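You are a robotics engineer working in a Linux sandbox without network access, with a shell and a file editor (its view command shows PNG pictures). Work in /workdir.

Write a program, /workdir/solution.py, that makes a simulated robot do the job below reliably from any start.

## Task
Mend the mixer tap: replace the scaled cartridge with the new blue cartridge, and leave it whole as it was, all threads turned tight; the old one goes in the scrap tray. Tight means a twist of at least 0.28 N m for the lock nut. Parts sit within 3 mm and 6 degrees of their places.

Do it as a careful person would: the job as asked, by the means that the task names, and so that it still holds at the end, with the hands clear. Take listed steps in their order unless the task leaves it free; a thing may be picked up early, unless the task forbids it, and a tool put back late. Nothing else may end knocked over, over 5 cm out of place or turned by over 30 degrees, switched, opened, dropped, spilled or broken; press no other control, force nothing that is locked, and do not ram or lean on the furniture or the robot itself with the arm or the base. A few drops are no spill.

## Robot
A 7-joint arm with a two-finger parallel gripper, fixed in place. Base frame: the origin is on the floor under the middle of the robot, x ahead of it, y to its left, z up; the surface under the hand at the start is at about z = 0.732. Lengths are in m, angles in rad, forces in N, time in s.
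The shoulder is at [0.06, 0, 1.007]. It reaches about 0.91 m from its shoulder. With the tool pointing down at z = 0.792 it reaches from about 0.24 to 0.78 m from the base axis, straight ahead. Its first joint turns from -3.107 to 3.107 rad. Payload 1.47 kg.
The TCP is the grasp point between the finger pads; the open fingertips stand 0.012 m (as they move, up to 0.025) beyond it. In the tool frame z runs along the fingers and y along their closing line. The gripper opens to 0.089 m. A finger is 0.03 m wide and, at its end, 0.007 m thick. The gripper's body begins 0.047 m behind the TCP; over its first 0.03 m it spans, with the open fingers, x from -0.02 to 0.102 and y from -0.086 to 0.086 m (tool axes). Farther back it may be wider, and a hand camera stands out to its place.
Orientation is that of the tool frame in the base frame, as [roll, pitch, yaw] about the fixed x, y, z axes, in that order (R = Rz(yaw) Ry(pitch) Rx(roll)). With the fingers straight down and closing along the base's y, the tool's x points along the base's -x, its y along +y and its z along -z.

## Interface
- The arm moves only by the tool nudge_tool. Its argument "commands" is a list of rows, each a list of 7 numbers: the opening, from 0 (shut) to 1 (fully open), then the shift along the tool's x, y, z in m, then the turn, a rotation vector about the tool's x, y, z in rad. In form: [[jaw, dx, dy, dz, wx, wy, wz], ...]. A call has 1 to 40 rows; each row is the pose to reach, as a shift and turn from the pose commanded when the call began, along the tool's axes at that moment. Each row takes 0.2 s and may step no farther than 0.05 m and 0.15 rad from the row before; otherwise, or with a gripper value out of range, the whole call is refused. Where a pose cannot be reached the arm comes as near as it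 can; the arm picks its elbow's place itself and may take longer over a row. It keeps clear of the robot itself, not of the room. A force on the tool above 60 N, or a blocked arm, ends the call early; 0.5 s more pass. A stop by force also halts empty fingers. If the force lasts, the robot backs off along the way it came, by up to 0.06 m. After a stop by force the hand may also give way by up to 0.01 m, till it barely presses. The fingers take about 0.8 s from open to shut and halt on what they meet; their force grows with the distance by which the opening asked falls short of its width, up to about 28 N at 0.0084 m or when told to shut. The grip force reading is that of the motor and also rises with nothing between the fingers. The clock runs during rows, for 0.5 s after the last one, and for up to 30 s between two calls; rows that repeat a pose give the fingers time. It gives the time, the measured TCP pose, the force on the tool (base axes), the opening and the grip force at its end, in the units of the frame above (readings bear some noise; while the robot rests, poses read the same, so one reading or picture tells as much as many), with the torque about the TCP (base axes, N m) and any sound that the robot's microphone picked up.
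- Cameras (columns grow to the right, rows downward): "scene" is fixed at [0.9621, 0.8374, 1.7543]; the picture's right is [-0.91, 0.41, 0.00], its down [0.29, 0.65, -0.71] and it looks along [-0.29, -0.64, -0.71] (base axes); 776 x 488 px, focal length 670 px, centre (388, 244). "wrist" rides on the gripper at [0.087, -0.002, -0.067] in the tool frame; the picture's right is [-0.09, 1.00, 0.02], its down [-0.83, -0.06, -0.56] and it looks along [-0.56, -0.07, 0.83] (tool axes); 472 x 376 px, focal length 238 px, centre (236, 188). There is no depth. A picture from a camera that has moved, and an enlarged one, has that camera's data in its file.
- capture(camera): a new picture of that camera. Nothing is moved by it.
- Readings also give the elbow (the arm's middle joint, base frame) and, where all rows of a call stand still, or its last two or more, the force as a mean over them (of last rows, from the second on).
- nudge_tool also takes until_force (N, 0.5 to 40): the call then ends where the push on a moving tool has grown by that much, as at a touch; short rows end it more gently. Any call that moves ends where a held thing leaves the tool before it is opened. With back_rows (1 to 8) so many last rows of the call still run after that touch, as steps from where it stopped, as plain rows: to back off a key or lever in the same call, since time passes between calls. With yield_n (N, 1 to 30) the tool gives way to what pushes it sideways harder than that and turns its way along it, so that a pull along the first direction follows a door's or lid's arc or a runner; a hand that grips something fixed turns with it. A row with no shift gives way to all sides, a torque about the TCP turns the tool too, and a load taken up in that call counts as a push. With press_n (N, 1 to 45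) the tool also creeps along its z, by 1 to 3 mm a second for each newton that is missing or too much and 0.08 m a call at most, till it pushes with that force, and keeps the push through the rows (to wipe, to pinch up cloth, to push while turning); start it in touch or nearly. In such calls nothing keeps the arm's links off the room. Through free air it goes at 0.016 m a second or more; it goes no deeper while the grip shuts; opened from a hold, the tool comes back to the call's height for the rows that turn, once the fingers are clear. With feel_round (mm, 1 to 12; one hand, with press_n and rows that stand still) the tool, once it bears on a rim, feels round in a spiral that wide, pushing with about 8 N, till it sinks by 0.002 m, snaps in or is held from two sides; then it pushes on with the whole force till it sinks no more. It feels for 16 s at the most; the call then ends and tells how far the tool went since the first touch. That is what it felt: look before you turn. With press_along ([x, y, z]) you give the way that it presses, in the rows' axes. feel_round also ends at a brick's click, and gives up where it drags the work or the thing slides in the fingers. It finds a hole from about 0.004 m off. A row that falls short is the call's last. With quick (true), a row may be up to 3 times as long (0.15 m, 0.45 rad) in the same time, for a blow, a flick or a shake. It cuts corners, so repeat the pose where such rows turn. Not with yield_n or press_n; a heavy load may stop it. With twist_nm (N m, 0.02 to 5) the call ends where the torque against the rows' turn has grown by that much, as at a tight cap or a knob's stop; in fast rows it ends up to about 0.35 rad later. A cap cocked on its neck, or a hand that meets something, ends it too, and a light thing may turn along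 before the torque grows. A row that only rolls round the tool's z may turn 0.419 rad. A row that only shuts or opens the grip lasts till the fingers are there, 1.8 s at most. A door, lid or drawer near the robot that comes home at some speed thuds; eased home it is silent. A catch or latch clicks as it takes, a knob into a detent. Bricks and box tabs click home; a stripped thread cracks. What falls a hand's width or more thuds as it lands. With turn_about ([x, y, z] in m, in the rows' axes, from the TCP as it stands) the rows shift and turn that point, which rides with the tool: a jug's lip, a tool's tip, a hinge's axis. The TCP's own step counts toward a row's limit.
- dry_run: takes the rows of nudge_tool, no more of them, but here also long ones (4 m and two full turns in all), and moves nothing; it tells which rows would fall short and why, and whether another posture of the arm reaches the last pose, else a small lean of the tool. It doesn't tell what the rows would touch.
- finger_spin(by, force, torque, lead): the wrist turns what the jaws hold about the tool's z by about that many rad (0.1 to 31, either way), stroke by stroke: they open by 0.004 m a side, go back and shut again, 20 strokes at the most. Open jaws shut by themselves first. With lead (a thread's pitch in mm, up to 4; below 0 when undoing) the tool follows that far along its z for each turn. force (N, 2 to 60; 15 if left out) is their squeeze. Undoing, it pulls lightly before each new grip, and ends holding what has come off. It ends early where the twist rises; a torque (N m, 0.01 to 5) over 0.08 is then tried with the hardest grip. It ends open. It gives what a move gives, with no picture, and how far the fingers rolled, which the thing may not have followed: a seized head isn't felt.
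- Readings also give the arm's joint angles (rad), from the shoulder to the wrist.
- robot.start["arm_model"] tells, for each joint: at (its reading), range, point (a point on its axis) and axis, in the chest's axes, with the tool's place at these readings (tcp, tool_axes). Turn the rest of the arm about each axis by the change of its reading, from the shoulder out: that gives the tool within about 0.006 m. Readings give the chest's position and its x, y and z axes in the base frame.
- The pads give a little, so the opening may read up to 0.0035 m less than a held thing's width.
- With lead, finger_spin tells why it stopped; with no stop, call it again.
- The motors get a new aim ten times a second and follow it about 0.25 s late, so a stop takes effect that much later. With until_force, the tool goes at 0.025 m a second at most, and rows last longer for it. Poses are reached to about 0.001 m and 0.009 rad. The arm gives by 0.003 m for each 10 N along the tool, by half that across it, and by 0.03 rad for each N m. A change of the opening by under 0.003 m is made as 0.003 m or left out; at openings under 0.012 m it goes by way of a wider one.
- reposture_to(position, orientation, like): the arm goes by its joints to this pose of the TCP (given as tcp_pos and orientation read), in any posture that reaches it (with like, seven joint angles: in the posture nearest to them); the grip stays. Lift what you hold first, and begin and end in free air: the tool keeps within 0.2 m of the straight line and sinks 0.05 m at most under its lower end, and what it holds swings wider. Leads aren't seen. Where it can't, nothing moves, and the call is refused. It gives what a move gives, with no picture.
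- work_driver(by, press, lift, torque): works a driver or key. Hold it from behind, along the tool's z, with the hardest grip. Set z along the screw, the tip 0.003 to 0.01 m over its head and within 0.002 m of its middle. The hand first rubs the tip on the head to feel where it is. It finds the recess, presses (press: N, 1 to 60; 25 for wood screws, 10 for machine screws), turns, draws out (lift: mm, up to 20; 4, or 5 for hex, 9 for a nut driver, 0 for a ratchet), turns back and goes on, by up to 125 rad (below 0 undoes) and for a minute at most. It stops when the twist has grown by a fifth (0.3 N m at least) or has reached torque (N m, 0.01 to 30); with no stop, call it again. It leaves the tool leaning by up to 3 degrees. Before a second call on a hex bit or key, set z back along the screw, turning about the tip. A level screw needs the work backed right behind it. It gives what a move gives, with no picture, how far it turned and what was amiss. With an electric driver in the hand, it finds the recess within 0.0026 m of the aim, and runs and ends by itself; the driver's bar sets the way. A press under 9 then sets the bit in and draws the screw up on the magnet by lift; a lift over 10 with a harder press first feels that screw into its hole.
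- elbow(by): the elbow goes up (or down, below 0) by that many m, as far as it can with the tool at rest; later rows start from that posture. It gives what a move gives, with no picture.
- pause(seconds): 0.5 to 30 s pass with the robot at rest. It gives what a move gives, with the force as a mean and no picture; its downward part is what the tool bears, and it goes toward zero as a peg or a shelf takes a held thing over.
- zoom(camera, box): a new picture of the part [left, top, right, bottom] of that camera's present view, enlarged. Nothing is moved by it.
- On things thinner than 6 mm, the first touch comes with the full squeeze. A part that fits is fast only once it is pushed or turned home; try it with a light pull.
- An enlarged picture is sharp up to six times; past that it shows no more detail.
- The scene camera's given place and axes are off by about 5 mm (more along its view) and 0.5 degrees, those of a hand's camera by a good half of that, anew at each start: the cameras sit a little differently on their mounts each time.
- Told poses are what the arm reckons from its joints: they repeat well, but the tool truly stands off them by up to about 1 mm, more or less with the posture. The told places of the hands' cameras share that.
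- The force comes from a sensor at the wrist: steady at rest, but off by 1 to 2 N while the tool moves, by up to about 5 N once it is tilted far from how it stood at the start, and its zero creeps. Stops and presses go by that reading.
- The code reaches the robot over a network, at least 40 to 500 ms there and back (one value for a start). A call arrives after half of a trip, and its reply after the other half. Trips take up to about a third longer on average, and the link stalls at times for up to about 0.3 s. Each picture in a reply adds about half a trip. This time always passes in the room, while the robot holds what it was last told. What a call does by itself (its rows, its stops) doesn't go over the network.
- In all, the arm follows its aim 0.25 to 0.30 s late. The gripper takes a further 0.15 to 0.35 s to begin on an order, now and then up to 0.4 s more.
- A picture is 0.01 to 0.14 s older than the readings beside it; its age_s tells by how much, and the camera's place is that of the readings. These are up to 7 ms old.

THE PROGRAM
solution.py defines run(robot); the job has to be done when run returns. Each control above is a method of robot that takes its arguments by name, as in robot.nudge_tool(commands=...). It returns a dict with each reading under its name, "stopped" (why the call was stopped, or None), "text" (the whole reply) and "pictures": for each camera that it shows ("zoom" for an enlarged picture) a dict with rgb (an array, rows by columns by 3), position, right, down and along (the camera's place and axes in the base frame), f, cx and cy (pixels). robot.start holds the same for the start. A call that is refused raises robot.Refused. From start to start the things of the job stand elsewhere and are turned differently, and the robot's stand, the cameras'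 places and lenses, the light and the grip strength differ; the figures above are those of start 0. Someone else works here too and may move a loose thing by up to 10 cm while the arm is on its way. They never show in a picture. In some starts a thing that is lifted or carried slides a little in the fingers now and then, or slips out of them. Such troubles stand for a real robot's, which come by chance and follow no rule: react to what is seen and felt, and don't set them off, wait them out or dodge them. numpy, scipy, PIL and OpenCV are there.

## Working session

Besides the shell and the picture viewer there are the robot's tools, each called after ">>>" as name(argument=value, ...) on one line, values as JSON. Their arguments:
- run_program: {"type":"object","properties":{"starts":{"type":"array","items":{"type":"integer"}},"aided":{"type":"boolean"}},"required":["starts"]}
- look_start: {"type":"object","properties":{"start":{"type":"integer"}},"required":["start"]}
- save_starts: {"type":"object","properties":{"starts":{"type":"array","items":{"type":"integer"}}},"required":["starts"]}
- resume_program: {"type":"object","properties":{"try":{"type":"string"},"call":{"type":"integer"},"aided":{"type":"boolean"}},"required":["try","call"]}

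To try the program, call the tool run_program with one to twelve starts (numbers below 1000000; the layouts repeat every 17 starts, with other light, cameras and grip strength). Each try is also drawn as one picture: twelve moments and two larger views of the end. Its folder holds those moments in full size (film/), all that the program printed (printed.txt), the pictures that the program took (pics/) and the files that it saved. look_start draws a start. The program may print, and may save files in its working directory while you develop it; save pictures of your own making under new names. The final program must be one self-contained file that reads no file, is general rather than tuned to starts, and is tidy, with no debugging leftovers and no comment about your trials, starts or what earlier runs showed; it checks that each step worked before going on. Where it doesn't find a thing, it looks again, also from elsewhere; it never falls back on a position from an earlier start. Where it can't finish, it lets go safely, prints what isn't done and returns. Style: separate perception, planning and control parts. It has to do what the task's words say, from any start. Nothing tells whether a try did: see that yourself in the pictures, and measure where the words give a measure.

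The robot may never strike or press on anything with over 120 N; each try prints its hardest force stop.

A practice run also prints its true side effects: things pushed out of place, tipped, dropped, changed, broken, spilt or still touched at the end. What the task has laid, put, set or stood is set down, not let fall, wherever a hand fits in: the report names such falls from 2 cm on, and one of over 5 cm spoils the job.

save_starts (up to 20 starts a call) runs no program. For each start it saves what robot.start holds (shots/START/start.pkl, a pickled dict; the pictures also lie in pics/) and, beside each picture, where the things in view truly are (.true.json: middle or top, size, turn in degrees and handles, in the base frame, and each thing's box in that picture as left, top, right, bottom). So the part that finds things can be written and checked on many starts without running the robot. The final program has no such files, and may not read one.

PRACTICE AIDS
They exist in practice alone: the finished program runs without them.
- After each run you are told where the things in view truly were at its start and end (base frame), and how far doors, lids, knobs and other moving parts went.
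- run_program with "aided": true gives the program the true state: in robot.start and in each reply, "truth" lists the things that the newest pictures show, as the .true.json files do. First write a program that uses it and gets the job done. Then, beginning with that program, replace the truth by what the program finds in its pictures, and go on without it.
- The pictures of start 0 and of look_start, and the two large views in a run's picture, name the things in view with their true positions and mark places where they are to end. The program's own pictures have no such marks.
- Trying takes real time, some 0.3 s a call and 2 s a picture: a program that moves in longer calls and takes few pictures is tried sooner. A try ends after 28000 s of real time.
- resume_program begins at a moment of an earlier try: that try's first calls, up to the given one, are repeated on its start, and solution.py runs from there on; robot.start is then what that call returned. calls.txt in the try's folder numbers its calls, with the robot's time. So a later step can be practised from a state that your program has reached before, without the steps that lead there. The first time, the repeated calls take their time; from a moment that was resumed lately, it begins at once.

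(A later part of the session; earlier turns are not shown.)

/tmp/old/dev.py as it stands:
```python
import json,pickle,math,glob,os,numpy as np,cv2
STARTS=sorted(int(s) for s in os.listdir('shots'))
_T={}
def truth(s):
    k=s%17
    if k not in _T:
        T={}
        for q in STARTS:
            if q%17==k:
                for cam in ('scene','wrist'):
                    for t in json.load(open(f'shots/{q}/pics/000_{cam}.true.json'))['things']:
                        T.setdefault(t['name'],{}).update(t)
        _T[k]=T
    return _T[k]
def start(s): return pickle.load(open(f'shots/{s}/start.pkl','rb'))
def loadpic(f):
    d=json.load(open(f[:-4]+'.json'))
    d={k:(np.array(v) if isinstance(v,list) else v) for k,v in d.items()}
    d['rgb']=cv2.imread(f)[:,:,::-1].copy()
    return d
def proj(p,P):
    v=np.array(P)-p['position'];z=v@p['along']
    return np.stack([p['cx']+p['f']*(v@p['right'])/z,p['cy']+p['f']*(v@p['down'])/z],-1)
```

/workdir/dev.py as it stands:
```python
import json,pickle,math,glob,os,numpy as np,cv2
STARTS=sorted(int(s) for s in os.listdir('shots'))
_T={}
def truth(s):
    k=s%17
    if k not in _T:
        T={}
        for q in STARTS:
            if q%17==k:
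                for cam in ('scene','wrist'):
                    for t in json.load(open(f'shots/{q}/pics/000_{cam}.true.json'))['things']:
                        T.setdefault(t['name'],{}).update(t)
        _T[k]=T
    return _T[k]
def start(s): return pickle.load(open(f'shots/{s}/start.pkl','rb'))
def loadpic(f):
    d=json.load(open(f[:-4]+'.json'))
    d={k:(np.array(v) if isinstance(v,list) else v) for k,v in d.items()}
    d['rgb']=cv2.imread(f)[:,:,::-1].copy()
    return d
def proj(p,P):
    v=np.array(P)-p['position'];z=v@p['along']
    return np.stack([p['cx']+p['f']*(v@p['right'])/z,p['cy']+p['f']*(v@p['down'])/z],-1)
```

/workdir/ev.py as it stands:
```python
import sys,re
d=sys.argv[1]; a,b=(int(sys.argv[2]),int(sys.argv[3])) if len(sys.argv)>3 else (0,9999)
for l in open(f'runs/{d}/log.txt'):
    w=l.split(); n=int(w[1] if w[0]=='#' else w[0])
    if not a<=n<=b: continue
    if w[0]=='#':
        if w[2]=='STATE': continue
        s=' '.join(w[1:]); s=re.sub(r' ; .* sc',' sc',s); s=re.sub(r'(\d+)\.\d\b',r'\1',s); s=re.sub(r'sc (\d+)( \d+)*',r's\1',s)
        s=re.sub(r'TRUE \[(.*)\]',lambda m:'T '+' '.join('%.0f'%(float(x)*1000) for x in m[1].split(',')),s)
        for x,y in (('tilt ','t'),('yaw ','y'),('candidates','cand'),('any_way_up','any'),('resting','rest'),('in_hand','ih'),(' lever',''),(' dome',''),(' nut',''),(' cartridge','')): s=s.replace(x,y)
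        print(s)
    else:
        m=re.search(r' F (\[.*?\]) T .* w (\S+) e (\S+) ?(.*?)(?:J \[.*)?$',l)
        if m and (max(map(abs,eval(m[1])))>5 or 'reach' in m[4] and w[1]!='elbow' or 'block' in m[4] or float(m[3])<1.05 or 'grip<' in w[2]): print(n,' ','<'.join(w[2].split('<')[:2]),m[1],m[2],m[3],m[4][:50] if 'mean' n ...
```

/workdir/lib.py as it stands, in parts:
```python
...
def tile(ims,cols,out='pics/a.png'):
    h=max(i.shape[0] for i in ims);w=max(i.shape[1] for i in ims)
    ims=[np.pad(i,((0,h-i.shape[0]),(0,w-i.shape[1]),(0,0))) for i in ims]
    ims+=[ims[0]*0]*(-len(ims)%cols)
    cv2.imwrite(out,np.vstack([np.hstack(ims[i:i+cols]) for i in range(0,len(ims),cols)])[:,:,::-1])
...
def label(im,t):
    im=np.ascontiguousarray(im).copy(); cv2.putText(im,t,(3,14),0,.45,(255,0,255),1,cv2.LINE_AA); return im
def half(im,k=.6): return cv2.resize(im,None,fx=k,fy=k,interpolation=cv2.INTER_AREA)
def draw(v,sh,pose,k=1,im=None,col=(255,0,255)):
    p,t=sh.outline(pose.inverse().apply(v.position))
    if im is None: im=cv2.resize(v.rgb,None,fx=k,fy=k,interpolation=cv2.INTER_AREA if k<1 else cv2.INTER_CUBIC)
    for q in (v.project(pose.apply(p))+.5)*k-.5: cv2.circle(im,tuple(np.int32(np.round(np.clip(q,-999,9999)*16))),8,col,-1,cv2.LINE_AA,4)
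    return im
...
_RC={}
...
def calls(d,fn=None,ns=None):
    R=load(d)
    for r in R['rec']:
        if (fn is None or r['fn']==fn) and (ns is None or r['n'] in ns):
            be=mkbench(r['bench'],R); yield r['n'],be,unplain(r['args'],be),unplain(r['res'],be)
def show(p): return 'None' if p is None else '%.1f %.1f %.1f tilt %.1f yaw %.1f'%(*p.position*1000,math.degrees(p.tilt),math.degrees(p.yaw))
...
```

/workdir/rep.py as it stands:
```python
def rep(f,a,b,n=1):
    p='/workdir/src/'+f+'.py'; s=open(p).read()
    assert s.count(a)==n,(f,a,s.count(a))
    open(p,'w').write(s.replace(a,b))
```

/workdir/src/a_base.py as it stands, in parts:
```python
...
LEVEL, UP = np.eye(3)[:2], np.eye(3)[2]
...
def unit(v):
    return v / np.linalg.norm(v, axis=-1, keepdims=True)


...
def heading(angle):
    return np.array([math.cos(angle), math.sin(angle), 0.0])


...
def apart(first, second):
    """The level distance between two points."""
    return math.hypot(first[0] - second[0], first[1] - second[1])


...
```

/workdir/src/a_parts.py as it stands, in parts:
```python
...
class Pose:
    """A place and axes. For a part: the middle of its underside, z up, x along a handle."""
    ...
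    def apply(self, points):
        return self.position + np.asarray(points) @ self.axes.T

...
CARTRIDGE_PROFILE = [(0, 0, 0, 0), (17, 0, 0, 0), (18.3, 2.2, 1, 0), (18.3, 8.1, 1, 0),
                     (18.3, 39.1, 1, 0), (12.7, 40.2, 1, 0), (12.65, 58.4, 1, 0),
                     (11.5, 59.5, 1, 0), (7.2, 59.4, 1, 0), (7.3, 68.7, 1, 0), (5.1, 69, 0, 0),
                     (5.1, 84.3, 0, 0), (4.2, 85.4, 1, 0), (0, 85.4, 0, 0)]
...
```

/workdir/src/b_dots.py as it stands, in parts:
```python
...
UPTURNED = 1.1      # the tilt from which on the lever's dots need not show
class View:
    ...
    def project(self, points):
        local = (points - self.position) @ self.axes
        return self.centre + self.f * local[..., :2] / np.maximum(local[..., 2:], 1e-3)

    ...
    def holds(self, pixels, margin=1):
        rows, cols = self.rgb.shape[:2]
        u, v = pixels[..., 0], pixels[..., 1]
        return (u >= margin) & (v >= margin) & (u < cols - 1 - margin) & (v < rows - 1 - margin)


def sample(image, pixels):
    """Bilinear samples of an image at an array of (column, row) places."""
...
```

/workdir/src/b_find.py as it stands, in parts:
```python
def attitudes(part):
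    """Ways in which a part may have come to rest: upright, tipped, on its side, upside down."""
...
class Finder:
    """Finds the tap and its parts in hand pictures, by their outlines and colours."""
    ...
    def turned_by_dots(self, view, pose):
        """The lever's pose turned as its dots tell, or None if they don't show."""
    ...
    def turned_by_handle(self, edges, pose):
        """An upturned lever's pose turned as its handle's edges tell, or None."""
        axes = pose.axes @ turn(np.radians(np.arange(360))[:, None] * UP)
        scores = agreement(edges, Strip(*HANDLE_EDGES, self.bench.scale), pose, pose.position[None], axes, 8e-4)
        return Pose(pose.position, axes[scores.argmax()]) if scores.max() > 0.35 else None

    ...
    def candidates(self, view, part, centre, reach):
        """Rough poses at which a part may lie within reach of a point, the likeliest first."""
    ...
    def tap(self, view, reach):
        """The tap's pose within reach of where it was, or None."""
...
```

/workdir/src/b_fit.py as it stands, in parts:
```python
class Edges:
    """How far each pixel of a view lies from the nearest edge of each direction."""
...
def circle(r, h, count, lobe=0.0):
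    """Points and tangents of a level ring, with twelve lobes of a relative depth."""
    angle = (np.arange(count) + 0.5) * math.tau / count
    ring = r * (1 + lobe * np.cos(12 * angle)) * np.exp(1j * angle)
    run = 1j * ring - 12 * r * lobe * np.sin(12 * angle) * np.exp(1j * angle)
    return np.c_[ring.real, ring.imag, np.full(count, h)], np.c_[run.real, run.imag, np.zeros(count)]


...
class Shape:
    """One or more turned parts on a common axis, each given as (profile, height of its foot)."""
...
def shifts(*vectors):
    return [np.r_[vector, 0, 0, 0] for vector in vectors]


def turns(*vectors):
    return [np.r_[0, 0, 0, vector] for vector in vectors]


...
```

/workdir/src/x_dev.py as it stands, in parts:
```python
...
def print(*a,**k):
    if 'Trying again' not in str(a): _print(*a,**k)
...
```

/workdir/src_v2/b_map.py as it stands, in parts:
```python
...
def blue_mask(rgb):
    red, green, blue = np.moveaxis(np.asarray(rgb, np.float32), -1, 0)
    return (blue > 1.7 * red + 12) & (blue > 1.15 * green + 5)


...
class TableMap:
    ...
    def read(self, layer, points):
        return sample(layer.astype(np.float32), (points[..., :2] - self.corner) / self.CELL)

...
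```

```bash
cd /workdir && for s in 414 418 419; do echo == $s; python3 ev.py 059_start$s 55 999 | cut -c1-130 | head -32; done; echo == 417; python3 ev.py 059_start417 555 640 | cut -c1-130
```

```text
== 414
60 ih 0 -0 27 t179 y0 s70 T 342 564 926 t0
60 spot [164. 74. 0.] r 0.6088 [68. 0.]
62 ih 0 -0 27 t179 y-0 s70 T 167 613 927 t0
66 DROP [164. 74. 91.] -> [87. 52. 25.] t15
67 MISHAP a part slipped out of the fingers
73 cand 236 563 747 t13 y-10 s59 T 266 560 768 t15
77 any 237 564 749 t15 y-12 s50 T 266 560 768 t15
77 approach [-85. 15. 0.]
80 rest 238 564 749 t15 y-12 s45 T 266 560 768 t15
83 rest 237 564 747 t15 y-11 s67 T 266 560 768 t15
85 rest 237 563 748 t15 y-10 s68 T 266 560 768 t15
86   set_opening<grip [0.0, 0.1, 0.1] 0.0427 1.2069  
91 ih -0 0 27 t177 y-2 s66 T 265 559 940 t15
91 spot [173. 81. 0.] r 0.6063 [68. 0.]
93 MISHAP a part slipped out of the fingers
99 cand 246 651 747 t177 y-8 s58 T 218 671 755 t179
103 any None s37 T 0 670 755 t179
107 any None s9 T 180 673 755 t179
109 cand 190 649 750 t175 y15 s51 T 171 676 755 t179
114 any None s20 T 154 692 755 t179
118 any None s19 T 154 692 755 t179
122 any None s14 T 154 692 755 t179
124 cand 131 721 756 t96 y-78 s48 T 154 692 755 t179
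128 any None s21 T 154 692 755 t179
130 cand s58 T 154 692 755 t179
132 cand -61 415 766 t119 y-34 s41 T 154 692 755 t179
136 any None s15 T 154 692 755 t179
140 any None s9 T 154 692 755 t179
142 cand 165 320 753 t131 y-91 s39 T 154 692 755 t179
146 any None s12 T 154 692 755 t179
150 any None s13 T 154 692 755 t179
155 any None s17 T 154 692 755 t179
== 418
61 ih -1 0 28 t179 y0 s68 T 441 512 926 t0
61 spot [-97. -84. 0.] r 0.672 [-90. 0.]
64 ih -1 0 27 t179 y0 s65 T 597 407 926 t0
67 MISHAP a part slipped out of the fingers
73 cand 575 442 736 t5 y-41 s62 T 603 419 750 t0
77 any 576 442 736 t1 y-40 s50 T 603 419 750 t0
77 approach [-81. 0. 0.]
80 rest 576 441 736 t1 y-40 s65 T 603 419 750 t0
83 rest 577 441 736 t0 y-41 s79 T 603 419 750 t0
85 rest 577 441 736 t0 y-41 s73 T 603 419 750 t0
86   set_opening<grip [0.1, -0.4, 0.4] 0.0439 1.116  
91 ih -0 0 28 t177 y1 s61 T 603 418 924 t3
91 spot [-97. -84. 0.] r 0.672 [-90. 0.]
93 MISHAP a part slipped out of the fingers
99 cand s37 T 0 587 739 t179
101 cand s37 T 710 595 739 t179
103 cand 720 572 743 t176 y-1 s51 T 720 604 739 t179
107 any 730 580 748 t178 y94 s37 T 732 620 739 t179
== 419
60 ih 0 0 27 t179 y0 s73 T 606 -1 922 t0
60 spot [-118. -90. 0.] r 0.6669 [90. 0.]
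63 DROP [-10. -57. 171.] -> [ 10. -123. 17.] t90
64 MISHAP a part slipped out of the fingers
70 cand 577 22 775 t113 y-170 s45 T 731 -9 755 t90
74 any None s12 T 731 -9 755 t90
78 any None s13 T 731 -9 755 t90
82 any None s29 T 731 -9 755 t90
84 cand 605 -44 747 t121 y2 s57 T 731 -9 755 t90
89 any None s17 T 731 -9 755 t90
93 any None s21 T 731 -9 755 t90
95 cand s21 T 731 -9 755 t90
97 cand s46 T 731 -9 755 t90
99 cand s41 T 731 -9 755 t90
101 cand 441 91 744 t13 y-109 s38 T 731 -9 755 t90
105 any None s24 T 731 -9 755 t90
110 any None s12 T 731 -9 755 t90
114 any None s19 T 731 -9 755 t90
116 cand 444 -197 751 t120 y151 s42 T 731 -9 755 t90
120 any None s22 T 731 -9 755 t90
122 cand s25 T 731 -9 755 t90
== 417
557 any 504 582 741 t0 y-1 s60 T 504 583 751 t0
557 approach [ 0. 10. 0.]
561 rest 504 582 741 t0 y0 s65 T 504 583 751 t0
564 rest 504 583 742 t0 y0 s84 T 504 583 751 t0
566 rest 504 583 741 t0 y0 s82 T 504 583 751 t0
567   set_opening<grip [-0.1, 0.1, 0.6] 0.0388 1.1121  
572 ih -2 0 34 t170 y52 s76 T 504 582 926 t0
572 spot [210. 53. 0.] r 0.682 [0. 0.]
575 DROP [117. -45. 175.] -> unseen t0
576 MISHAP a part slipped out of the fingers
582 cand 425 490 823 t15 y6 s36
586 any 424 500 848 t2 y22 s38
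586 approach [0. 5. 0.]
589 rest 424 500 847 t3 y10 s37
592 rest 422 499 845 t0 y29 s34
594 rest 422 498 845 t1 y24 s34
595   set_opening<grip [-0.6, 0.2, 0.0] 0.0228 1.2392  
596   set_opening<grip [-0.5, 0.1, 0.0] 0.0512 1.2392  
596 MISHAP the was not gripped
602 cand 422 498 861 t13 y-4 s46
606 any 424 500 847 t3 y-8 s39
606 approach [0. 5. 0.]
609 rest 423 500 847 t2 y-24 s35
612 rest 422 499 845 t1 y-8 s29
614 rest 421 498 844 t1 y-3 s35
615   set_opening<grip [0.2, 0.4, 0.2] 0.0228 1.238  
616   set_opening<grip [-0.2, 0.5, 0.2] 0.0512 1.238  
616 MISHAP the was not gripped
622 cand 422 499 863 t13 y-6 s45
626 any 424 500 848 t2 y-3 s39
626 approach [0. 0. 0.]
629 rest 424 500 848 t3 y-11 s35
632 rest 423 497 846 t4 y-24 s30
634 rest 421 496 844 t3 y-8 s30
635   set_opening<grip [-1.0, 1.2, 0.6] 0.0228 1.2238  
636   set_opening<grip [-0.6, 0.4, -0.3] 0.0512 1.2238  
636 MISHAP the was not gripped
```

```bash
cd /workdir && cat > t34.py <<'E'
import glob,re,sys
nt=0
for d in sorted(glob.glob('runs/0[2-9]*')):
    try: L=open(d+'/log.txt').read().split('\n')
    except: continue
    if d<'runs/'+(sys.argv[1] if len(sys.argv)>1 else '0'): continue
    for i,l in enumerate(L):
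        if 'MISHAP a part slipped' in l and not any('DROP' in x for x in L[i-4:i]):
            c=next(x for x in L[i::-1] if ' nudge ' in x); g=next(x for x in L[i::-1] if 'set_opening<grip' in x or x is L[0])
            t=lambda x:float(re.search(r' t (\S+)',x)[1])
            nx=next((x for x in L[i:] if 'any_way_up' in x),''); z=eval(re.search(r' p (\[.*?\])',c)[1])[2]
            print(d[5:8],d[14:],c.split()[0],'<'.join(c.split()[2].split('<')[:4]),'dt %.0f z%.2f'%(t(c)-t(g),z),' '.join(nx.split()[3:5]),nx.split('TRUE')[-1][-9:] if 'TRUE' in nx else nx[-50:-20])
E
python3 t34.py
```

```text
031 0 163 close_in<bring<set_down<park dt 31 z0.87 nut 551.2 2] tilt 0
031 200 164 close_in<bring<set_down<park dt 27 z0.79 nut 244.8 9] tilt 0
031 200 279 sweep<travel<track_tap<enter dt 7 z0.94 new cartridge 1] tilt 0
032 309 279 rise<take<transfer dt 5 z0.90 new cartridge 8] tilt 0
036 313 63 close_in<bring<set_down<park dt 20 z0.88  
048 339 61 sweep<travel<bring<set_down dt 15 z0.93 lever 532.6  tilt 156
050 337 218 close_in<bring<set_down<park dt 20 z0.79 nut 106.9 6] tilt 0
052 343 65 sweep<travel<bring<set_down dt 16 z0.95 lever 686.0  tilt 179
052 351 102 close_in<bring<set_down<park dt 22 z0.80 dome 716.2 9] tilt 0
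052 351 210 rise<take<transfer dt 16 z0.94 nut 609.4 ] tilt 22
052 352 521 rise<take<transfer dt 4 z0.86 lever 407.5 2] tilt 0
057 343 135 rise<take<transfer<transfer dt 6 z0.88 lever 722.2  tilt 179
059 414 92 sweep<travel<bring<set_down dt 12 z0.95 lever None  tilt 179
059 416 346 sweep<travel<track_tap<enter dt 11 z0.95 nut 574.8 7] tilt 0
059 418 66 close_in<bring<set_down<park dt 30 z0.80 lever 576.9 5] tilt 0
059 418 92 sweep<travel<bring<set_down dt 12 z0.94 lever 730.3  tilt 179
```

```bash
cd /workdir && python3 ev.py 059_start415 300 400 | cut -c1-130 | head -50; python3 - <<'E'
from lib import *
ims=[]
for d,ns in (('059_start419',(70,84,95,97)),('059_start417',(582,602)),('059_start414',(99,109,130))):
  for n,be,args,res in calls(d,'candidates',ns):
    im=args[0].rgb.copy()
    for r in res[:3]: im=draw(args[0],Shape([(args[1].profile,0.)],be.scale),r,im=im)
    ims.append(label(im,d[-3:]+' '+str(n)))
tile(ims,3)
E
```

```text
302 DROP old [-164. 87. 136.] -> [-165. 13. 30.] t77
303 MISHAP a part slipped out of the fingers
309 cand old 432 428 767 t78 y-39 s38 T 461 457 778 t77
313 any old 432 428 768 t78 y-37 s43 T 461 457 778 t77
313 approach old [-5. 0. 0.]
316 rest old 432 428 768 t78 y-38 s63 T 461 457 778 t77
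319 rest old 432 429 768 t77 y-37 s59 T 461 457 778 t77
321 rest old 431 428 767 t78 y-36 s59 T 461 457 778 t77
322   set_opening<grip [0.4, -0.1, 0.3] 0.0235 1.1918  
327 ih old -60 -0 31 t102 y79 s45 T 462 457 912 t77
327 spot old [-309. 168. -10.] r 0.4838 [22. 90.]
330 ih old -60 -0 31 t102 y79 s45 T 477 247 916 t89
334 ih old -60 -0 31 t102 y79 s46 T 477 247 783 t89
338 rest old 451 214 755 t90 y-37 s60 T 476 247 756 t90
338 approach old [ 24. -40. 0.]
344 rest old 450 213 755 t90 y-37 s57 T 476 247 756 t90
347 rest old 450 213 756 t90 y-37 s59 T 476 247 756 t90
349 rest old 450 214 756 t90 y-38 s67 T 476 247 756 t90
350   set_opening<grip [0.3, -0.3, 0.2] 0.0235 1.1269  
355 ih old -45 -0 56 t129 y59 s54 T 476 247 940 t90
355 spot old [ 34. 104. 0.] r 0.5439 [68. 0.]
362 ih old -44 -0 56 t130 y58 s54 T 249 510 934 t0
366 ih old -44 -0 56 t130 y58 s52 T 250 510 817 t0
370 rest old 249 510 747 t0 y90 s63 T 250 510 790 t0
370 approach old [15. 0. 0.]
376 rest old 249 510 747 t0 y90 s66 T 250 510 790 t0
379 rest old 249 509 747 t0 y90 s62 T 250 510 790 t0
381 rest old 250 510 747 t0 y90 s66 T 250 510 790 t0
382   set_opening<grip [-0.7, -0.2, 0.6] 0.0235 1.249  
387 ih old 0 -0 65 t179 y-5 s56 T 250 509 927 t0
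387 approach old [0. 0. 0.]
389 approach old [0. 0. 0.]
391 ih old 0 -0 65 t179 y-5 s53 T 441 428 927 t0
395 ih old 0 -0 65 t179 y-5 s51 T 441 428 820 t0
399 rest old 441 427 751 t0 y53 s70 T 441 428 793 t0
```

View /workdir/pics/a.png

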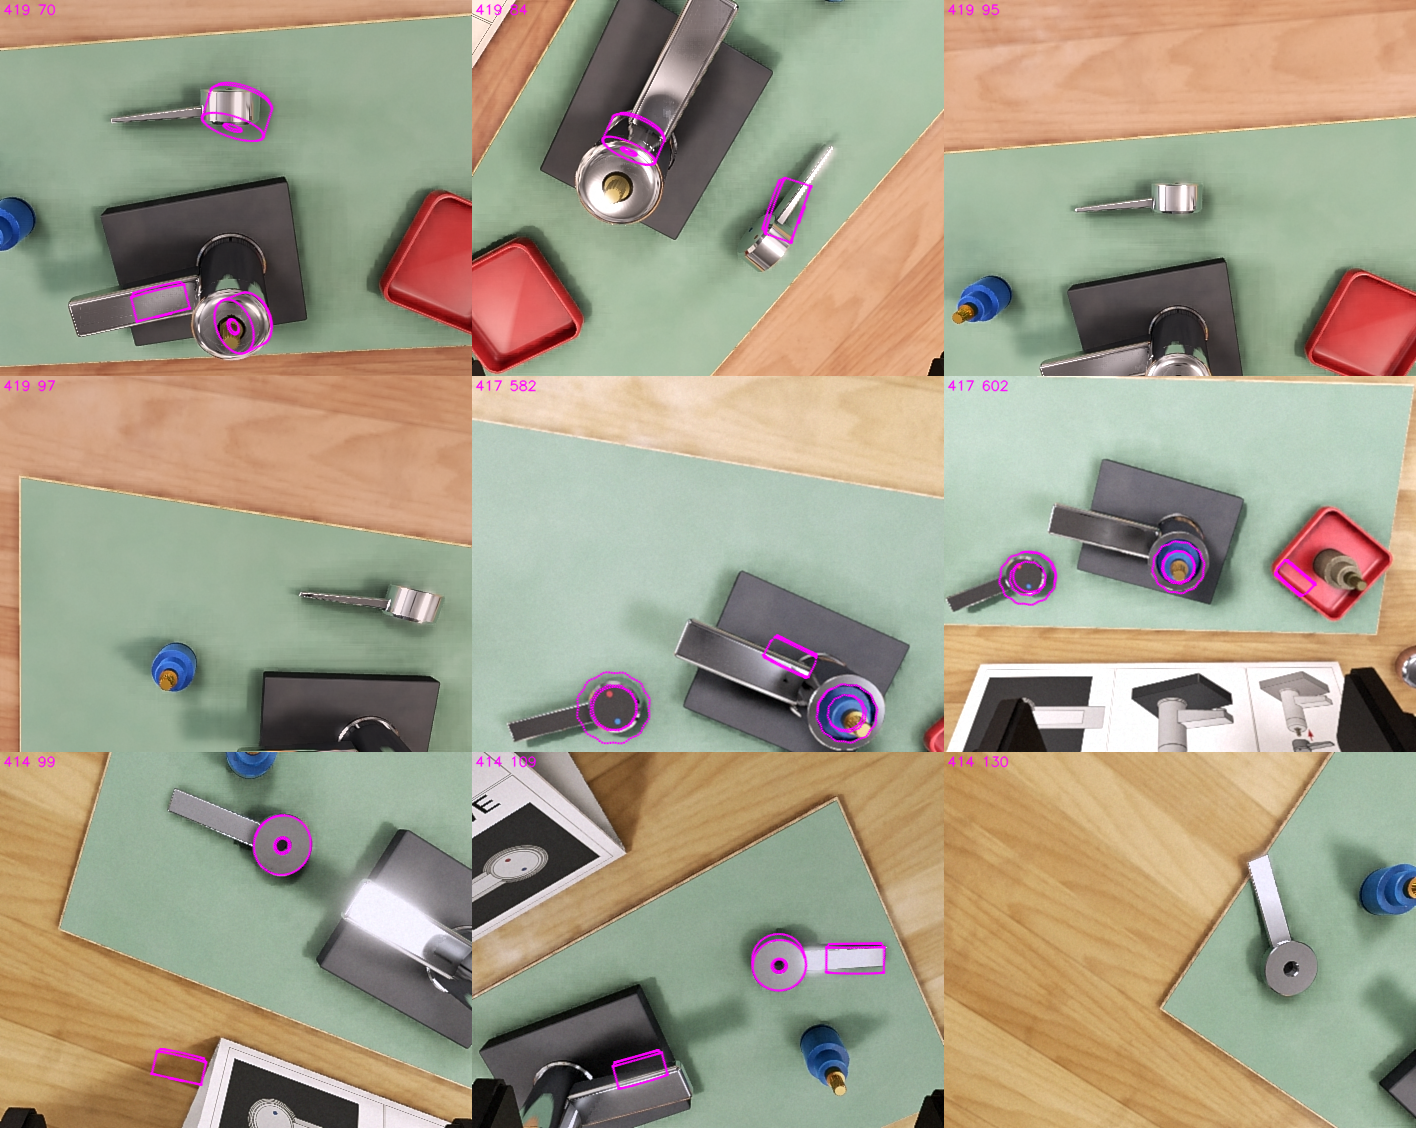

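```bash
cd /workdir && cat src/b_fit.py; cat t30.py
```

```text
class Edges:
    """How far each pixel of a view lies from the nearest edge of each direction."""
    DIRECTIONS = 12

    def __init__(self, view, all_round=False):
        self.view, self.all_round = view, all_round
        smooth = blur(view.rgb, 1.0)
        gain = 20 / np.sqrt(blur(view.rgb.max(-1), 4.0) + 10)
        du, dv = (cv2.Sobel(smooth, -1, *order) for order in ((1, 0), (0, 1)))
        strongest = np.argmax(du ** 2 + dv ** 2, -1)[..., None]
        du, dv = (np.take_along_axis(d, strongest, -1)[..., 0] * gain for d in (du, dv))
        edge = cv2.Canny(np.int16(du), np.int16(dv), 25, 50, L2gradient=True) > 0
        direction = np.arctan2(du, -dv) * self.DIRECTIONS / math.pi
        self.distance = np.vstack([
            cv2.distanceTransform(np.uint8(~edge | (abs(wrap(direction - k, self.DIRECTIONS)) > 1.1)),
                                  cv2.DIST_L2, 5) for k in range(self.DIRECTIONS)])

    def agreement(self, points, tangents, tolerance):
        """The share of the points that an edge runs along, within tolerance (m).

        With all_round, every direction has to be met, so that a straight edge counts for little.
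        """
        view = self.view
        local, along = (points - view.position) @ view.axes, tangents @ view.axes
        depth = np.maximum(local[..., 2:], 0.01)
        flat = local[..., :2] / depth
        pixels = view.centre + view.f * flat
        run = along[..., :2] - flat * along[..., 2:]
        layer = np.rint(np.arctan2(run[..., 1], run[..., 0]) * self.DIRECTIONS / math.pi) % self.DIRECTIONS
        inside = view.holds(pixels)
        pixels[..., 1] += len(view.rgb) * layer
        reach = 1.0 + (tolerance * view.f / depth[..., 0]) ** 2
        met = inside / (1 + sample(self.distance, pixels) ** 2 / reach) ** 2
        if not self.all_round:
            return met.mean(-1)
        quarter = np.int8(layer) * 4 // self.DIRECTIONS
        return np.prod([np.average(met, -1, (quarter == k) + 0.02) for k in range(4)], 0) ** 0.25


def circle(r, h, count, lobe=0.0):
    """Points and tangents of a level ring, with twelve lobes of a relative depth."""
    angle = (np.arange(count) + 0.5) * math.tau / count
    ring = r * (1 + lobe * np.cos(12 * angle)) * np.exp(1j * angle)
    run = 1j * ring - 12 * r * lobe * np.sin(12 * angle) * np.exp(1j * angle)
    return np.c_[ring.real, ring.imag, np.full(count, h)], np.c_[run.real, run.imag, np.zeros(count)]


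def line(start, run, count):
    """Points and tangents of a straight edge."""
    return start + (np.arange(count)[:, None] + 0.5) / max(count, 1) * run, np.tile(run, (count, 1))


class Shape:
    """One or more turned parts on a common axis, each given as (profile, height of its foot)."""
    SPACING, CELL, LOBE_DEPTH = 1.5, 0.1, 0.024

    def __init__(self, stack, scale):
        self.size = scale / 1000
        self.profiles = [np.add(profile, [0, foot / self.size, 0, 0]) for profile, foot in stack]
        section = np.zeros((1750, 300), np.uint8)
        for profile in self.profiles:
            cv2.fillPoly(section, [np.int32(np.rint(profile[:, :2] / self.CELL + [0, 10]))], 1)
        self.section = cv2.erode(section, np.ones((5, 5), np.uint8))

    def contours(self, profile, eye):
        """The creases and silhouettes of one profile that face a place, in mm."""
        sides = np.roll(profile[:, :2], -1, 0) - profile[:, :2]
        normals = unit(np.c_[sides[:, 1], -sides[:, 0]])
        eye_r, eye_angle = math.hypot(*eye[:2]) + 1e-6, math.atan2(eye[1], eye[0])
        for k, (r, h, is_edge, has_lobes) in enumerate(profile):
            if r == 0:
                continue
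            count = max(24, int(math.tau * r / self.SPACING))
            points, tangents = circle(r, h, count, has_lobes * self.LOBE_DEPTH)
            to_eye = np.c_[unit(points[:, :2]) @ eye[:2] - r, np.full(count, eye[2] - h)]
            before, after = to_eye @ normals[k - 1] > 0, to_eye @ normals[k] > 0
            shown = before | after if is_edge else before != after
            yield points[shown], tangents[shown]
            if normals[k, 0] < 0.5:
                continue
            graze = (r - normals[k, 1] * (eye[2] - h) / normals[k, 0]) / eye_r
            count = int(sides[k, 1] * eye_r / math.hypot(eye_r, eye[2] - h) / self.SPACING)
            for side in (-1, 1) if abs(graze) < 1 else ():
                out = heading(eye_angle + side * math.acos(graze))
                yield line(r * out + h * UP, sides[k, 0] * out + sides[k, 1] * UP, count)

    def outline(self, eye):
        """Points and tangents of the edges that show from a place, all in the shape's frame."""
        eye = eye / self.size
        pieces = [piece for profile in self.profiles for piece in self.contours(profile, eye)]
        points, tangents = (np.vstack(column) for column in zip(*pieces))
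        rays = points[:, None] + np.geomspace(0.6, 100, 70)[:, None] * unit(eye - points)[:, None]
        cells = np.stack([np.hypot(rays[..., 0], rays[..., 1]), rays[..., 2]], -1) / self.CELL
        shown = ~sample(self.section, cells + [0, 10]).any(1)
        return points[shown] * self.size, tangents[shown]


class Strip:
    """Two straight edges side by side."""

    def __init__(self, start, run, half_width, scale):
        sides = [line(np.add(start, [0, y, 0]), run, 50) for y in (-half_width, half_width)]
        self.edges = [scale * np.vstack(column) for column in zip(*sides)]

    def outline(self, _eye):
        return self.edges


def moved_poses(pose, pivot, twists):
    """Positions and axes after shifts and turns (rows of six, base axes) about a pivot."""
    swings = turn(twists[:, 3:])
    return pivot + twists[:, :3] + swings @ (pose.position - pivot), swings @ pose.axes


def agreement(edges, shape, pose, positions, axes, tolerance, most=400):
    """How well the shape's outline lies on edges, for poses near the given one."""
    total = 0
    for seen in edges:
        points, tangents = shape.outline(pose.inverse().apply(seen.view.position))
        stride = 1 + len(points) // most
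        flip = axes.transpose(0, 2, 1)
        total += seen.agreement(points[::stride] @ flip + positions[:, None],
                                tangents[::stride] @ flip, tolerance)
    return total / len(edges)


def fit_pose(edges, shape, guess, freedoms, pivot=None):
    """The best pose round a guess, and its agreement.

    Each freedom is a shift and a turn (base axes) of the size that the guess may be off by.
    A cloud of trial poses is drawn together again and again on the best of them.
    """
    pivot = guess.position if pivot is None else pivot
    freedoms, random = np.array(freedoms, float), np.random.default_rng(0)
    middle, spread, pose = np.zeros(len(freedoms)), np.eye(len(freedoms)), guess
    for count in [250 * len(freedoms)] * 3 + [60 * len(freedoms)] * 9:
        trials = random.multivariate_normal(middle, spread, count)
        twists = trials @ freedoms
        tolerance = 0.25 * np.linalg.norm(twists.std(0) * [1, 1, 1, 0.02, 0.02, 0.002])
        scores = agreement(edges, shape, pose, *moved_poses(guess, pivot, twists), tolerance,
                           120 if tolerance > 3e-4 else 400)
        best = trials[np.argsort(-scores)[:count // 10]]
        middle, spread = best.mean(0), 0.9 * np.cov(best.T) + 0.15 * spread
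        pose = Pose(*(a[0] for a in moved_poses(guess, pivot, middle[None] @ freedoms)))
    return pose, agreement(edges, shape, pose, pose.position[None], pose.axes[None], 3e-4)[0]


def shifts(*vectors):
    return [np.r_[vector, 0, 0, 0] for vector in vectors]


def turns(*vectors):
    return [np.r_[0, 0, 0, vector] for vector in vectors]


def likely_places(edges, shape, guess, reach, count):
    """The poses that agree best with a picture among those shifted level from a guess."""
    steps = np.arange(-reach, reach, 0.0022)
    offsets = np.stack(np.meshgrid(steps, steps, 0.0), -1).reshape(-1, 3)
    scores = agreement([edges], shape, guess, guess.position + offsets, guess.axes[None], 0.0013, 90)
    highest = ndimage.maximum_filter(scores.reshape(len(steps), -1), 9).ravel()
    peaks = np.argsort(-scores * (scores >= highest))[:count]
    return [(guess.shifted(offsets[k]), scores[k]) for k in peaks]
from lib import *
import lib,glob,re,sys,time
from multiprocessing import Pool
cv2.setNumThreads(1)
def cases(d):
    T={}
    for l in open(f'runs/{d}/log.txt'):
        m=re.match(r'# (\d+) any_way_up .* TRUE \[(.*)\] tilt (\d+)',l)
        if m: T[int(m[1])]=(np.array(eval(m[2])),int(m[3]))
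    if not T: return []
    out=[]; seen=[]
    for n,be,(views,part,guess),res in calls(d,'any_way_up'):
        if n not in T: continue
        c,t=T[n]; near=np.linalg.norm(np.cross(unit(c-views[0].position),unit(part.middle(guess)-views[0].position)))<.14
        key=(part.name,tuple((c*200).round()),near,tuple((guess.position*30).round()))
        if key in seen or (n<50 and int(d[-1])%3): continue
        seen.append(key); t0=time.time(); F=Finder(be); p=F.any_way_up(views,part,guess)
        if p is None: r='none' if not near else 'MISS'
        else:
            m=p.apply([0.0355*be.scale*bool(part.handle),0,part.height*(.55 if part.handle else .5)]); e=(m-c)*1000
            r=('ok' if np.linalg.norm(e)<9 and abs(math.degrees(p.tilt)-t)<12 else 'BAD')+' e %.1f %.1f tilt %.0f'%(np.linalg.norm(e[:2]),e[2],math.degrees(p.tilt))
        out.append((d,n,part.name[:5],t,r,'%.2f'%getattr(F,'sc',0),'%.0fs'%(time.time()-t0)))
    return out
if __name__=='__main__':
    ds=[d[5:-8] for d in sorted(glob.glob('runs/0[3-9]*/rec.pkl'))]
    A=[x for o in Pool(2).map(cases,ds,1) for x in o]
    for x in A:
        if x[4][:2] not in('ok','no') or len(sys.argv)>1: print(*x)
    ok=np.array([[float(v) for v in (x[4].split()[2],x[4].split()[3],abs(float(x[4].split()[5])-x[3]))] for x in A if x[4][:2]=='ok'])
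    print(len(A),'ok',len(ok),'none',sum(x[4]=='none' for x in A),'rms',np.sqrt((ok**2).mean(0)),'max',abs(ok).max(0))
    print('ok scores',sorted(x[5] for x in A if x[4][:2]=='ok')[:12],'none',sorted(x[5] for x in A if x[4]=='none')[-8:])
```

```bash
cd /workdir && cat > t35.py <<'E'
from lib import *
import lib
fp=lib.fit_pose
def spy(e,s,g,*a):
    r=fp(e,s,g,*a); print('  ',show(g),'->',show(r[0]),'%.2f'%r[1]) if r[1]>.3 else 0; return r
lib.fit_pose=spy
ims=[]
for n,be,args,res in calls('059_start414','candidates',(124,130)):
    print(n,args[2]); r=Finder(be).candidates(*args); ims.append(args[0].rgb)
ims.append(half(cv2.imread(sorted(__import__('glob').glob('runs/059_start417/film/*'))[-3])[:,:,::-1],.77))
tile(ims,3)
E
python3 t35.py; ls runs/059_start417/film | tail -4
```

```text
124 [0.2358 0.7543 0.7435]
   163.6 660.1 738.8 tilt 0.0 yaw 0.0 -> 162.8 659.4 754.6 tilt 11.4 yaw 6.8 0.48
   234.0 719.5 738.8 tilt 0.0 yaw 0.0 -> 231.5 727.5 717.6 tilt 17.7 yaw 19.6 0.37
   165.8 662.3 763.8 tilt 0.0 yaw 0.0 -> 163.0 659.7 755.1 tilt 10.4 yaw 12.4 0.45
   176.8 662.3 825.8 tilt 0.0 yaw 0.0 -> 175.5 659.7 801.4 tilt 11.7 yaw 5.5 0.34
   229.6 719.5 763.8 tilt 0.0 yaw 0.0 -> 228.3 722.8 734.2 tilt 19.6 yaw 6.0 0.36
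   240.8 712.4 748.7 tilt 28.6 yaw 3.3 -> 239.2 714.0 737.1 tilt 26.6 yaw 9.0 0.33
130 [0.0731 0.7049 0.7435]
   165.9 661.3 738.8 tilt 0.0 yaw 0.0 -> 162.2 661.8 764.3 tilt 9.5 yaw -8.9 0.45
   165.9 661.3 760.7 tilt 180.0 yaw 0.0 -> 169.4 658.7 741.8 tilt 168.7 yaw -12.5 0.58
   159.3 661.3 763.8 tilt 0.0 yaw 0.0 -> 155.8 663.4 772.5 tilt 2.8 yaw -0.9 0.40
08_839s.png
09_980s.png
10_1212s.png
11_1358s.png
```

View /workdir/pics/a.png

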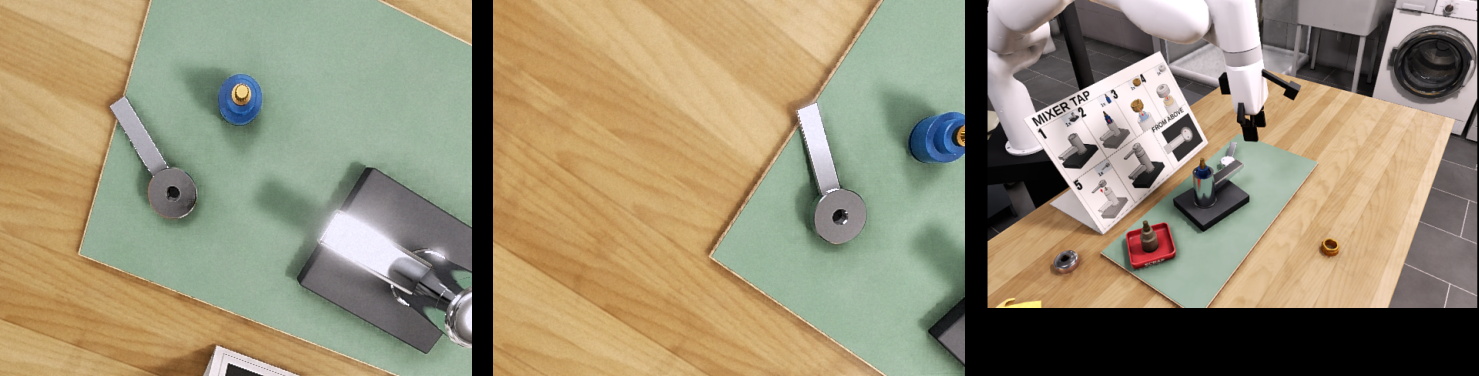

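```bash
cd /workdir && grep -n "UPTURNED" src/*.py && python3 - <<'E'
from lib import *
import glob
# colour of the nut's outline points in true and false fits
out=[]
for f in sorted(glob.glob('runs/0[3-5]*/rec.pkl')):
    d=f[5:-8]
    for n,be,args,res in calls(d,'any_way_up'):
        if res is None or args[1].name!='nut': continue
        pts=res.apply([ (0.0165*heading(a)+z*UP)*be.scale for a in np.arange(12)*math.tau/12 for z in (.005,.018)])
        fr=[]
        for v in args[0]:
            c=sample(v.rgb,v.project(pts)).astype(float); fr.append(((c[...,0]>1.4*c[...,2]+8)).mean())
        out.append('%s:%d t%.0f %.2f %.2f'%(d[:3]+d[9:],n,math.degrees(res.tilt),*fr))
    _=__import__('lib')._RC.clear()
print('; '.join(out))
E
```

```text
src/b_dots.py:7:UPTURNED = 1.1      # the tilt from which on the lever's dots need not show
src/b_find.py:45:        if part is bench.lever and pose.tilt < UPTURNED:
src/b_find.py:125:        return self.turned_by_handle(edges, pose) if part.handle and pose.tilt > UPTURNED else pose
0310:174 t3 1.00 1.00; 031200:175 t2 1.00 1.00; 032302:302 t1 1.00 0.92; 036319:226 t1 1.00 0.29; 036319:277 t1 1.00 0.71; 036319:295 t4 1.00 0.79; 036319:338 t1 0.96 0.62; 043327:293 t4 0.67 1.00; 048333:215 t1 1.00 0.96; 048337:192 t177 1.00 1.00; 050337:193 t177 1.00 1.00; 050337:231 t1 1.00 1.00; 052351:221 t21 1.00 1.00; 059415:495 t1 1.00 0.08; 059416:357 t2 0.50 0.96; 059417:557 t1 0.25 1.00; 059417:586 t3 0.12 0.00; 059417:606 t3 0.08 0.04; 059417:626 t3 0.12 0.00; 059417:646 t155 0.12 0.04; 059417:670 t153 0.08 0.08; 059417:694 t3 0.04 0.04; 059417:714 t4 0.04 0.08; 059417:734 t2 0.08 0.00; 059420:387 t3 1.00 0.17
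```

```bash
cd /workdir && python3 - <<'E'
from rep import rep
rep('b_find', '''    tilts = [(0.0, 1), (0.5, 6), (math.pi - 1.0 if part.handle else math.pi / 2, 16)]
''', '''    tilts = [(0.0, 1), (0.5, 6), (math.pi / 2, 16)] + [(math.pi - 1.0, 16)] * bool(part.handle)
''')
rep('b_find', '''    def fit(self, edges, part, guess, freedoms):
        """A part's pose round a guess, and how well it agrees with the pictures."""
        bench, view = self.bench, edges[0].view
''', '''    def fit(self, edges, part, guess, freedoms, lenience=0.0):
        """A part's pose round a guess, and how well it agrees with the pictures.

        A pose that is sunk in the ground, or lacks the lever's dots, keeps that share of its score.
        """
        bench = self.bench
''')
rep('b_find', '''            return pose, 0.0
        if part is bench.lever and pose.tilt < UPTURNED:
            turned = (self.turned_by_dots(seen.view, pose) for seen in edges)
            return next(((found, score) for found in turned if found is not None), (pose, 0.0))
        if part.profile is CARTRIDGE_PROFILE:
            body = pose.apply(np.linspace(0.05, 0.55, 12)[:, None] * part.height * UP)
            spots = view.project(body[:, None] + 0.011 * np.vstack([np.eye(3), -np.eye(3)]))
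            if (blue_mask(sample(view.rgb, spots)).mean() > 0.2) != (part is bench.new):
                return pose, 0.0
''', '''            score *= lenience
        if part is bench.lever and pose.tilt < UPTURNED and score:
            turned = (self.turned_by_dots(seen.view, pose) for seen in edges)
            return next(((found, score) for found in turned if found), (pose, lenience * score))
        if part.profile is CARTRIDGE_PROFILE:
            body = pose.apply(np.linspace(0.05, 0.55, 12)[:, None] * part.height * UP)
            spots = body[:, None] + 0.011 * np.vstack([np.eye(3), -np.eye(3)])
            if (colour_share(edges, blue_mask, spots) > 0.2) != (part is bench.new):
                return pose, 0.0
''')
rep('b_find', '''class Finder:
''', '''def colour_share(edges, mask, points):
    """The share of the points that have a colour, in the picture that shows most of it."""
    return max(mask(sample(seen.view.rgb, seen.view.project(points))).mean() for seen in edges)


class Finder:
''')
rep('b_find', '''+ shifts(0.008 * unit(view.position - pose.position))) for pose, _ in rough]''',
 '''+ shifts(0.005 * unit(view.position - pose.position)), 0.8) for pose, _ in rough]''')
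rep('b_find', '''        edges, middle = [Edges(view, all_round=True) for view in views], part.middle(guess)
        freedoms = shifts(*0.003 * LEVEL, 0.007 * UP) + turns(*0.12 * guess.axes.T[:2])
        best = self.fit(edges, part, guess, freedoms)
        middle = part.middle(best[0]) if best[1] > 0.25 else middle
        for axes in attitudes(part) if best[1] < 0.5 else [best[0].axes, best[0].axes * [1, -1, -1]]:
            start = Pose(middle - axes[:, 2] * part.height / 2, axes)
            freedoms = shifts(*0.002 * LEVEL, 0.005 * UP) + turns(*0.12 * axes.T[:2])
            best = max(best, self.fit(edges, part, start, freedoms), key=lambda found: found[1])
        partly_hidden = apart(middle, self.bench.tap.position) < 0.12
        pose, score = best
        if score < (0.3 if partly_hidden else 0.36):
            return None
        return self.turned_by_handle(edges, pose) if part.handle and pose.tilt > UPTURNED else pose
''', '''        edges = [Edges(view, all_round=True) for view in views]

        def fit(start, doubt):
            freedoms = shifts(*doubt * LEVEL, 2.4 * doubt * UP) + turns(*0.12 * start.axes.T[:2])
            return self.fit(edges, part, start, freedoms)

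        pose, score = fit(guess, 0.003)
        middle = part.middle(pose if score > 0.25 else guess)
        ways_up = attitudes(part) if score < 0.5 else [pose.axes, pose.axes * [1, -1, -1]]
        fits = [(pose, score)] + [fit(Pose(middle - axes[:, 2] * part.height / 2, axes), 0.002) for axes in ways_up]
        partly_hidden = apart(middle, self.bench.tap.position) < 0.12
        for pose, score in sorted(fits, key=lambda found: -found[1])[:3]:
            if part.handle and pose.tilt > UPTURNED:
                pose = self.turned_by_handle(edges, pose)
            elif part is self.bench.nut:
                ring = pose.apply(circle(0.8 * part.radius, 0.7 * part.height, 24)[0])
                score *= colour_share(edges, brass_mask, ring) > 0.35
            if pose and score > (0.3 if partly_hidden else 0.36):
                return pose
        return None
''')
rep('b_map', '''def coloured_things(''', '''def brass_mask(rgb):
    red, _, blue = np.moveaxis(np.asarray(rgb, np.float32), -1, 0)
    return red > 1.4 * blue + 8


def coloured_things(''')
E
cat > t36.py <<'E'
from lib import *
import lib,glob,re,sys,time
from multiprocessing import Pool
cv2.setNumThreads(1)
def cases(d):
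    T={}
    for l in open(f'runs/{d}/log.txt'):
        m=re.match(r'# (\d+) candidates .* TRUE \[(.*)\] tilt (\d+)',l)
        if m and int(m[1])>50: T[int(m[1])]=(np.array(eval(m[2])),int(m[3]))
    if not T: return []
    out=[]; seen=[]
    for n,be,(view,part,centre,reach),res in calls(d,'candidates',T):
        c,t=T[n]
        key=(part.name,tuple((c*200).round()),tuple((view.position*50).round()))
        if abs(c-centre)[:2].max()>.115 or key in seen or not view.holds(view.project(c)): continue
        seen.append(key); t0=time.time(); new=Finder(be).candidates(view,part,centre,reach)
        def rank(r):
            for k,p in enumerate(r):
                m=part.middle(p); e=np.linalg.norm(np.cross(c-view.position,unit(m-view.position)))
                if abs(e-0.034*bool(part.handle))<.012: return k,round(math.degrees(p.tilt))
            return 9,0
        out.append((d,n,part.name[:5],t,rank(res),rank(new),round(time.time()-t0)))
    lib._RC.clear()
    return out
if __name__=='__main__':
    ds=[d[5:-8] for d in sorted(glob.glob('runs/0[3-9]*/rec.pkl'))]
    A=[x for o in Pool(2).map(cases,ds,1) for x in o]
    for x in A:
        if x[5][0] or x[4][0]: print(*x)
    print(len(A),'old top3',sum(x[4][0]<3 for x in A),'new top3',sum(x[5][0]<3 for x in A),'top1',sum(x[5][0]<1 for x in A))
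E
time timeout 570 python3 t36.py
```

```text
036_start312 99 lever 163 (9, 0) (0, 172) 5
036_start312 101 lever 163 (9, 0) (0, 161) 5
036_start312 111 lever 163 (9, 0) (0, 163) 5
036_start312 117 lever 163 (9, 0) (9, 0) 5
036_start314 111 lever 125 (9, 0) (0, 124) 5
036_start314 113 lever 125 (9, 0) (1, 92) 5
036_start314 119 lever 125 (9, 0) (9, 0) 5
036_start316 100 lever 179 (9, 0) (0, 177) 5
036_start316 110 lever 179 (9, 0) (0, 173) 5
036_start317 75 lever 179 (9, 0) (0, 179) 5
036_start317 77 lever 179 (9, 0) (0, 172) 5
036_start319 334 nut 0 (0, 1) (1, 2) 5
039_start316 142 lever 179 (2, 168) (0, 169) 5
040_start318 156 dome 180 (1, 179) (0, 177) 5
040_start318 180 dome 180 (1, 179) (0, 177) 5
040_start318 233 dome 90 (4, 95) (1, 96) 4
048_start333 103 dome 151 (0, 152) (2, 17) 4
048_start333 399 new c 138 (9, 0) (0, 138) 6
048_start333 405 new c 138 (9, 0) (0, 138) 6
048_start333 413 new c 138 (9, 0) (9, 0) 6
048_start336 74 lever 90 (1, 136) (1, 83) 6
048_start336 84 lever 90 (9, 0) (0, 91) 5
048_start336 133 lever 90 (9, 0) (2, 88) 6
059_start414 124 lever 179 (0, 97) (1, 11) 5
059_start414 130 lever 179 (9, 0) (0, 168) 5
059_start417 439 new c 90 (9, 0) (0, 90) 7
059_start419 70 lever 90 (2, 114) (3, 91) 6
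059_start419 84 lever 90 (9, 0) (2, 88) 6
059_start419 97 lever 90 (9, 0) (9, 0) 6
102 old top3 81 new top3 97 top1 89
real	4m20.145s
user	7m48.371s
sys	0m42.981s
```

```bash
cd /workdir && sed -i 's/^    return out$/    lib._RC.clear(); return out/' t30.py && time timeout 570 python3 t30.py
```

```text
030_start0 40 new c 0 MISS 0.00 11s
048_start333 403 new c 138 BAD e 12.6 -3.9 tilt 158 0.00 10s
048_start333 411 new c 138 MISS 0.00 10s
048_start336 82 lever 90 MISS 0.00 8s
059_start414 103 lever 179 MISS 0.00 7s
059_start414 114 lever 179 MISS 0.00 7s
059_start414 118 lever 179 MISS 0.00 8s
059_start414 128 lever 179 MISS 0.00 8s
059_start419 82 lever 90 BAD e 1.6 17.9 tilt 91 0.00 8s
059_start419 93 lever 90 MISS 0.00 7s
166 ok 100 none 56 rms [1.32   1.8843 1.3342] max [7.6 5.4 5. ]
ok scores ['0.00', '0.00', '0.00', '0.00', '0.00', '0.00', '0.00', '0.00', '0.00', '0.00', '0.00', '0.00'] none ['0.00', '0.00', '0.00', '0.00', '0.00', '0.00', '0.00', '0.00']
real	6m19.540s
user	12m16.221s
sys	0m8.710s
```

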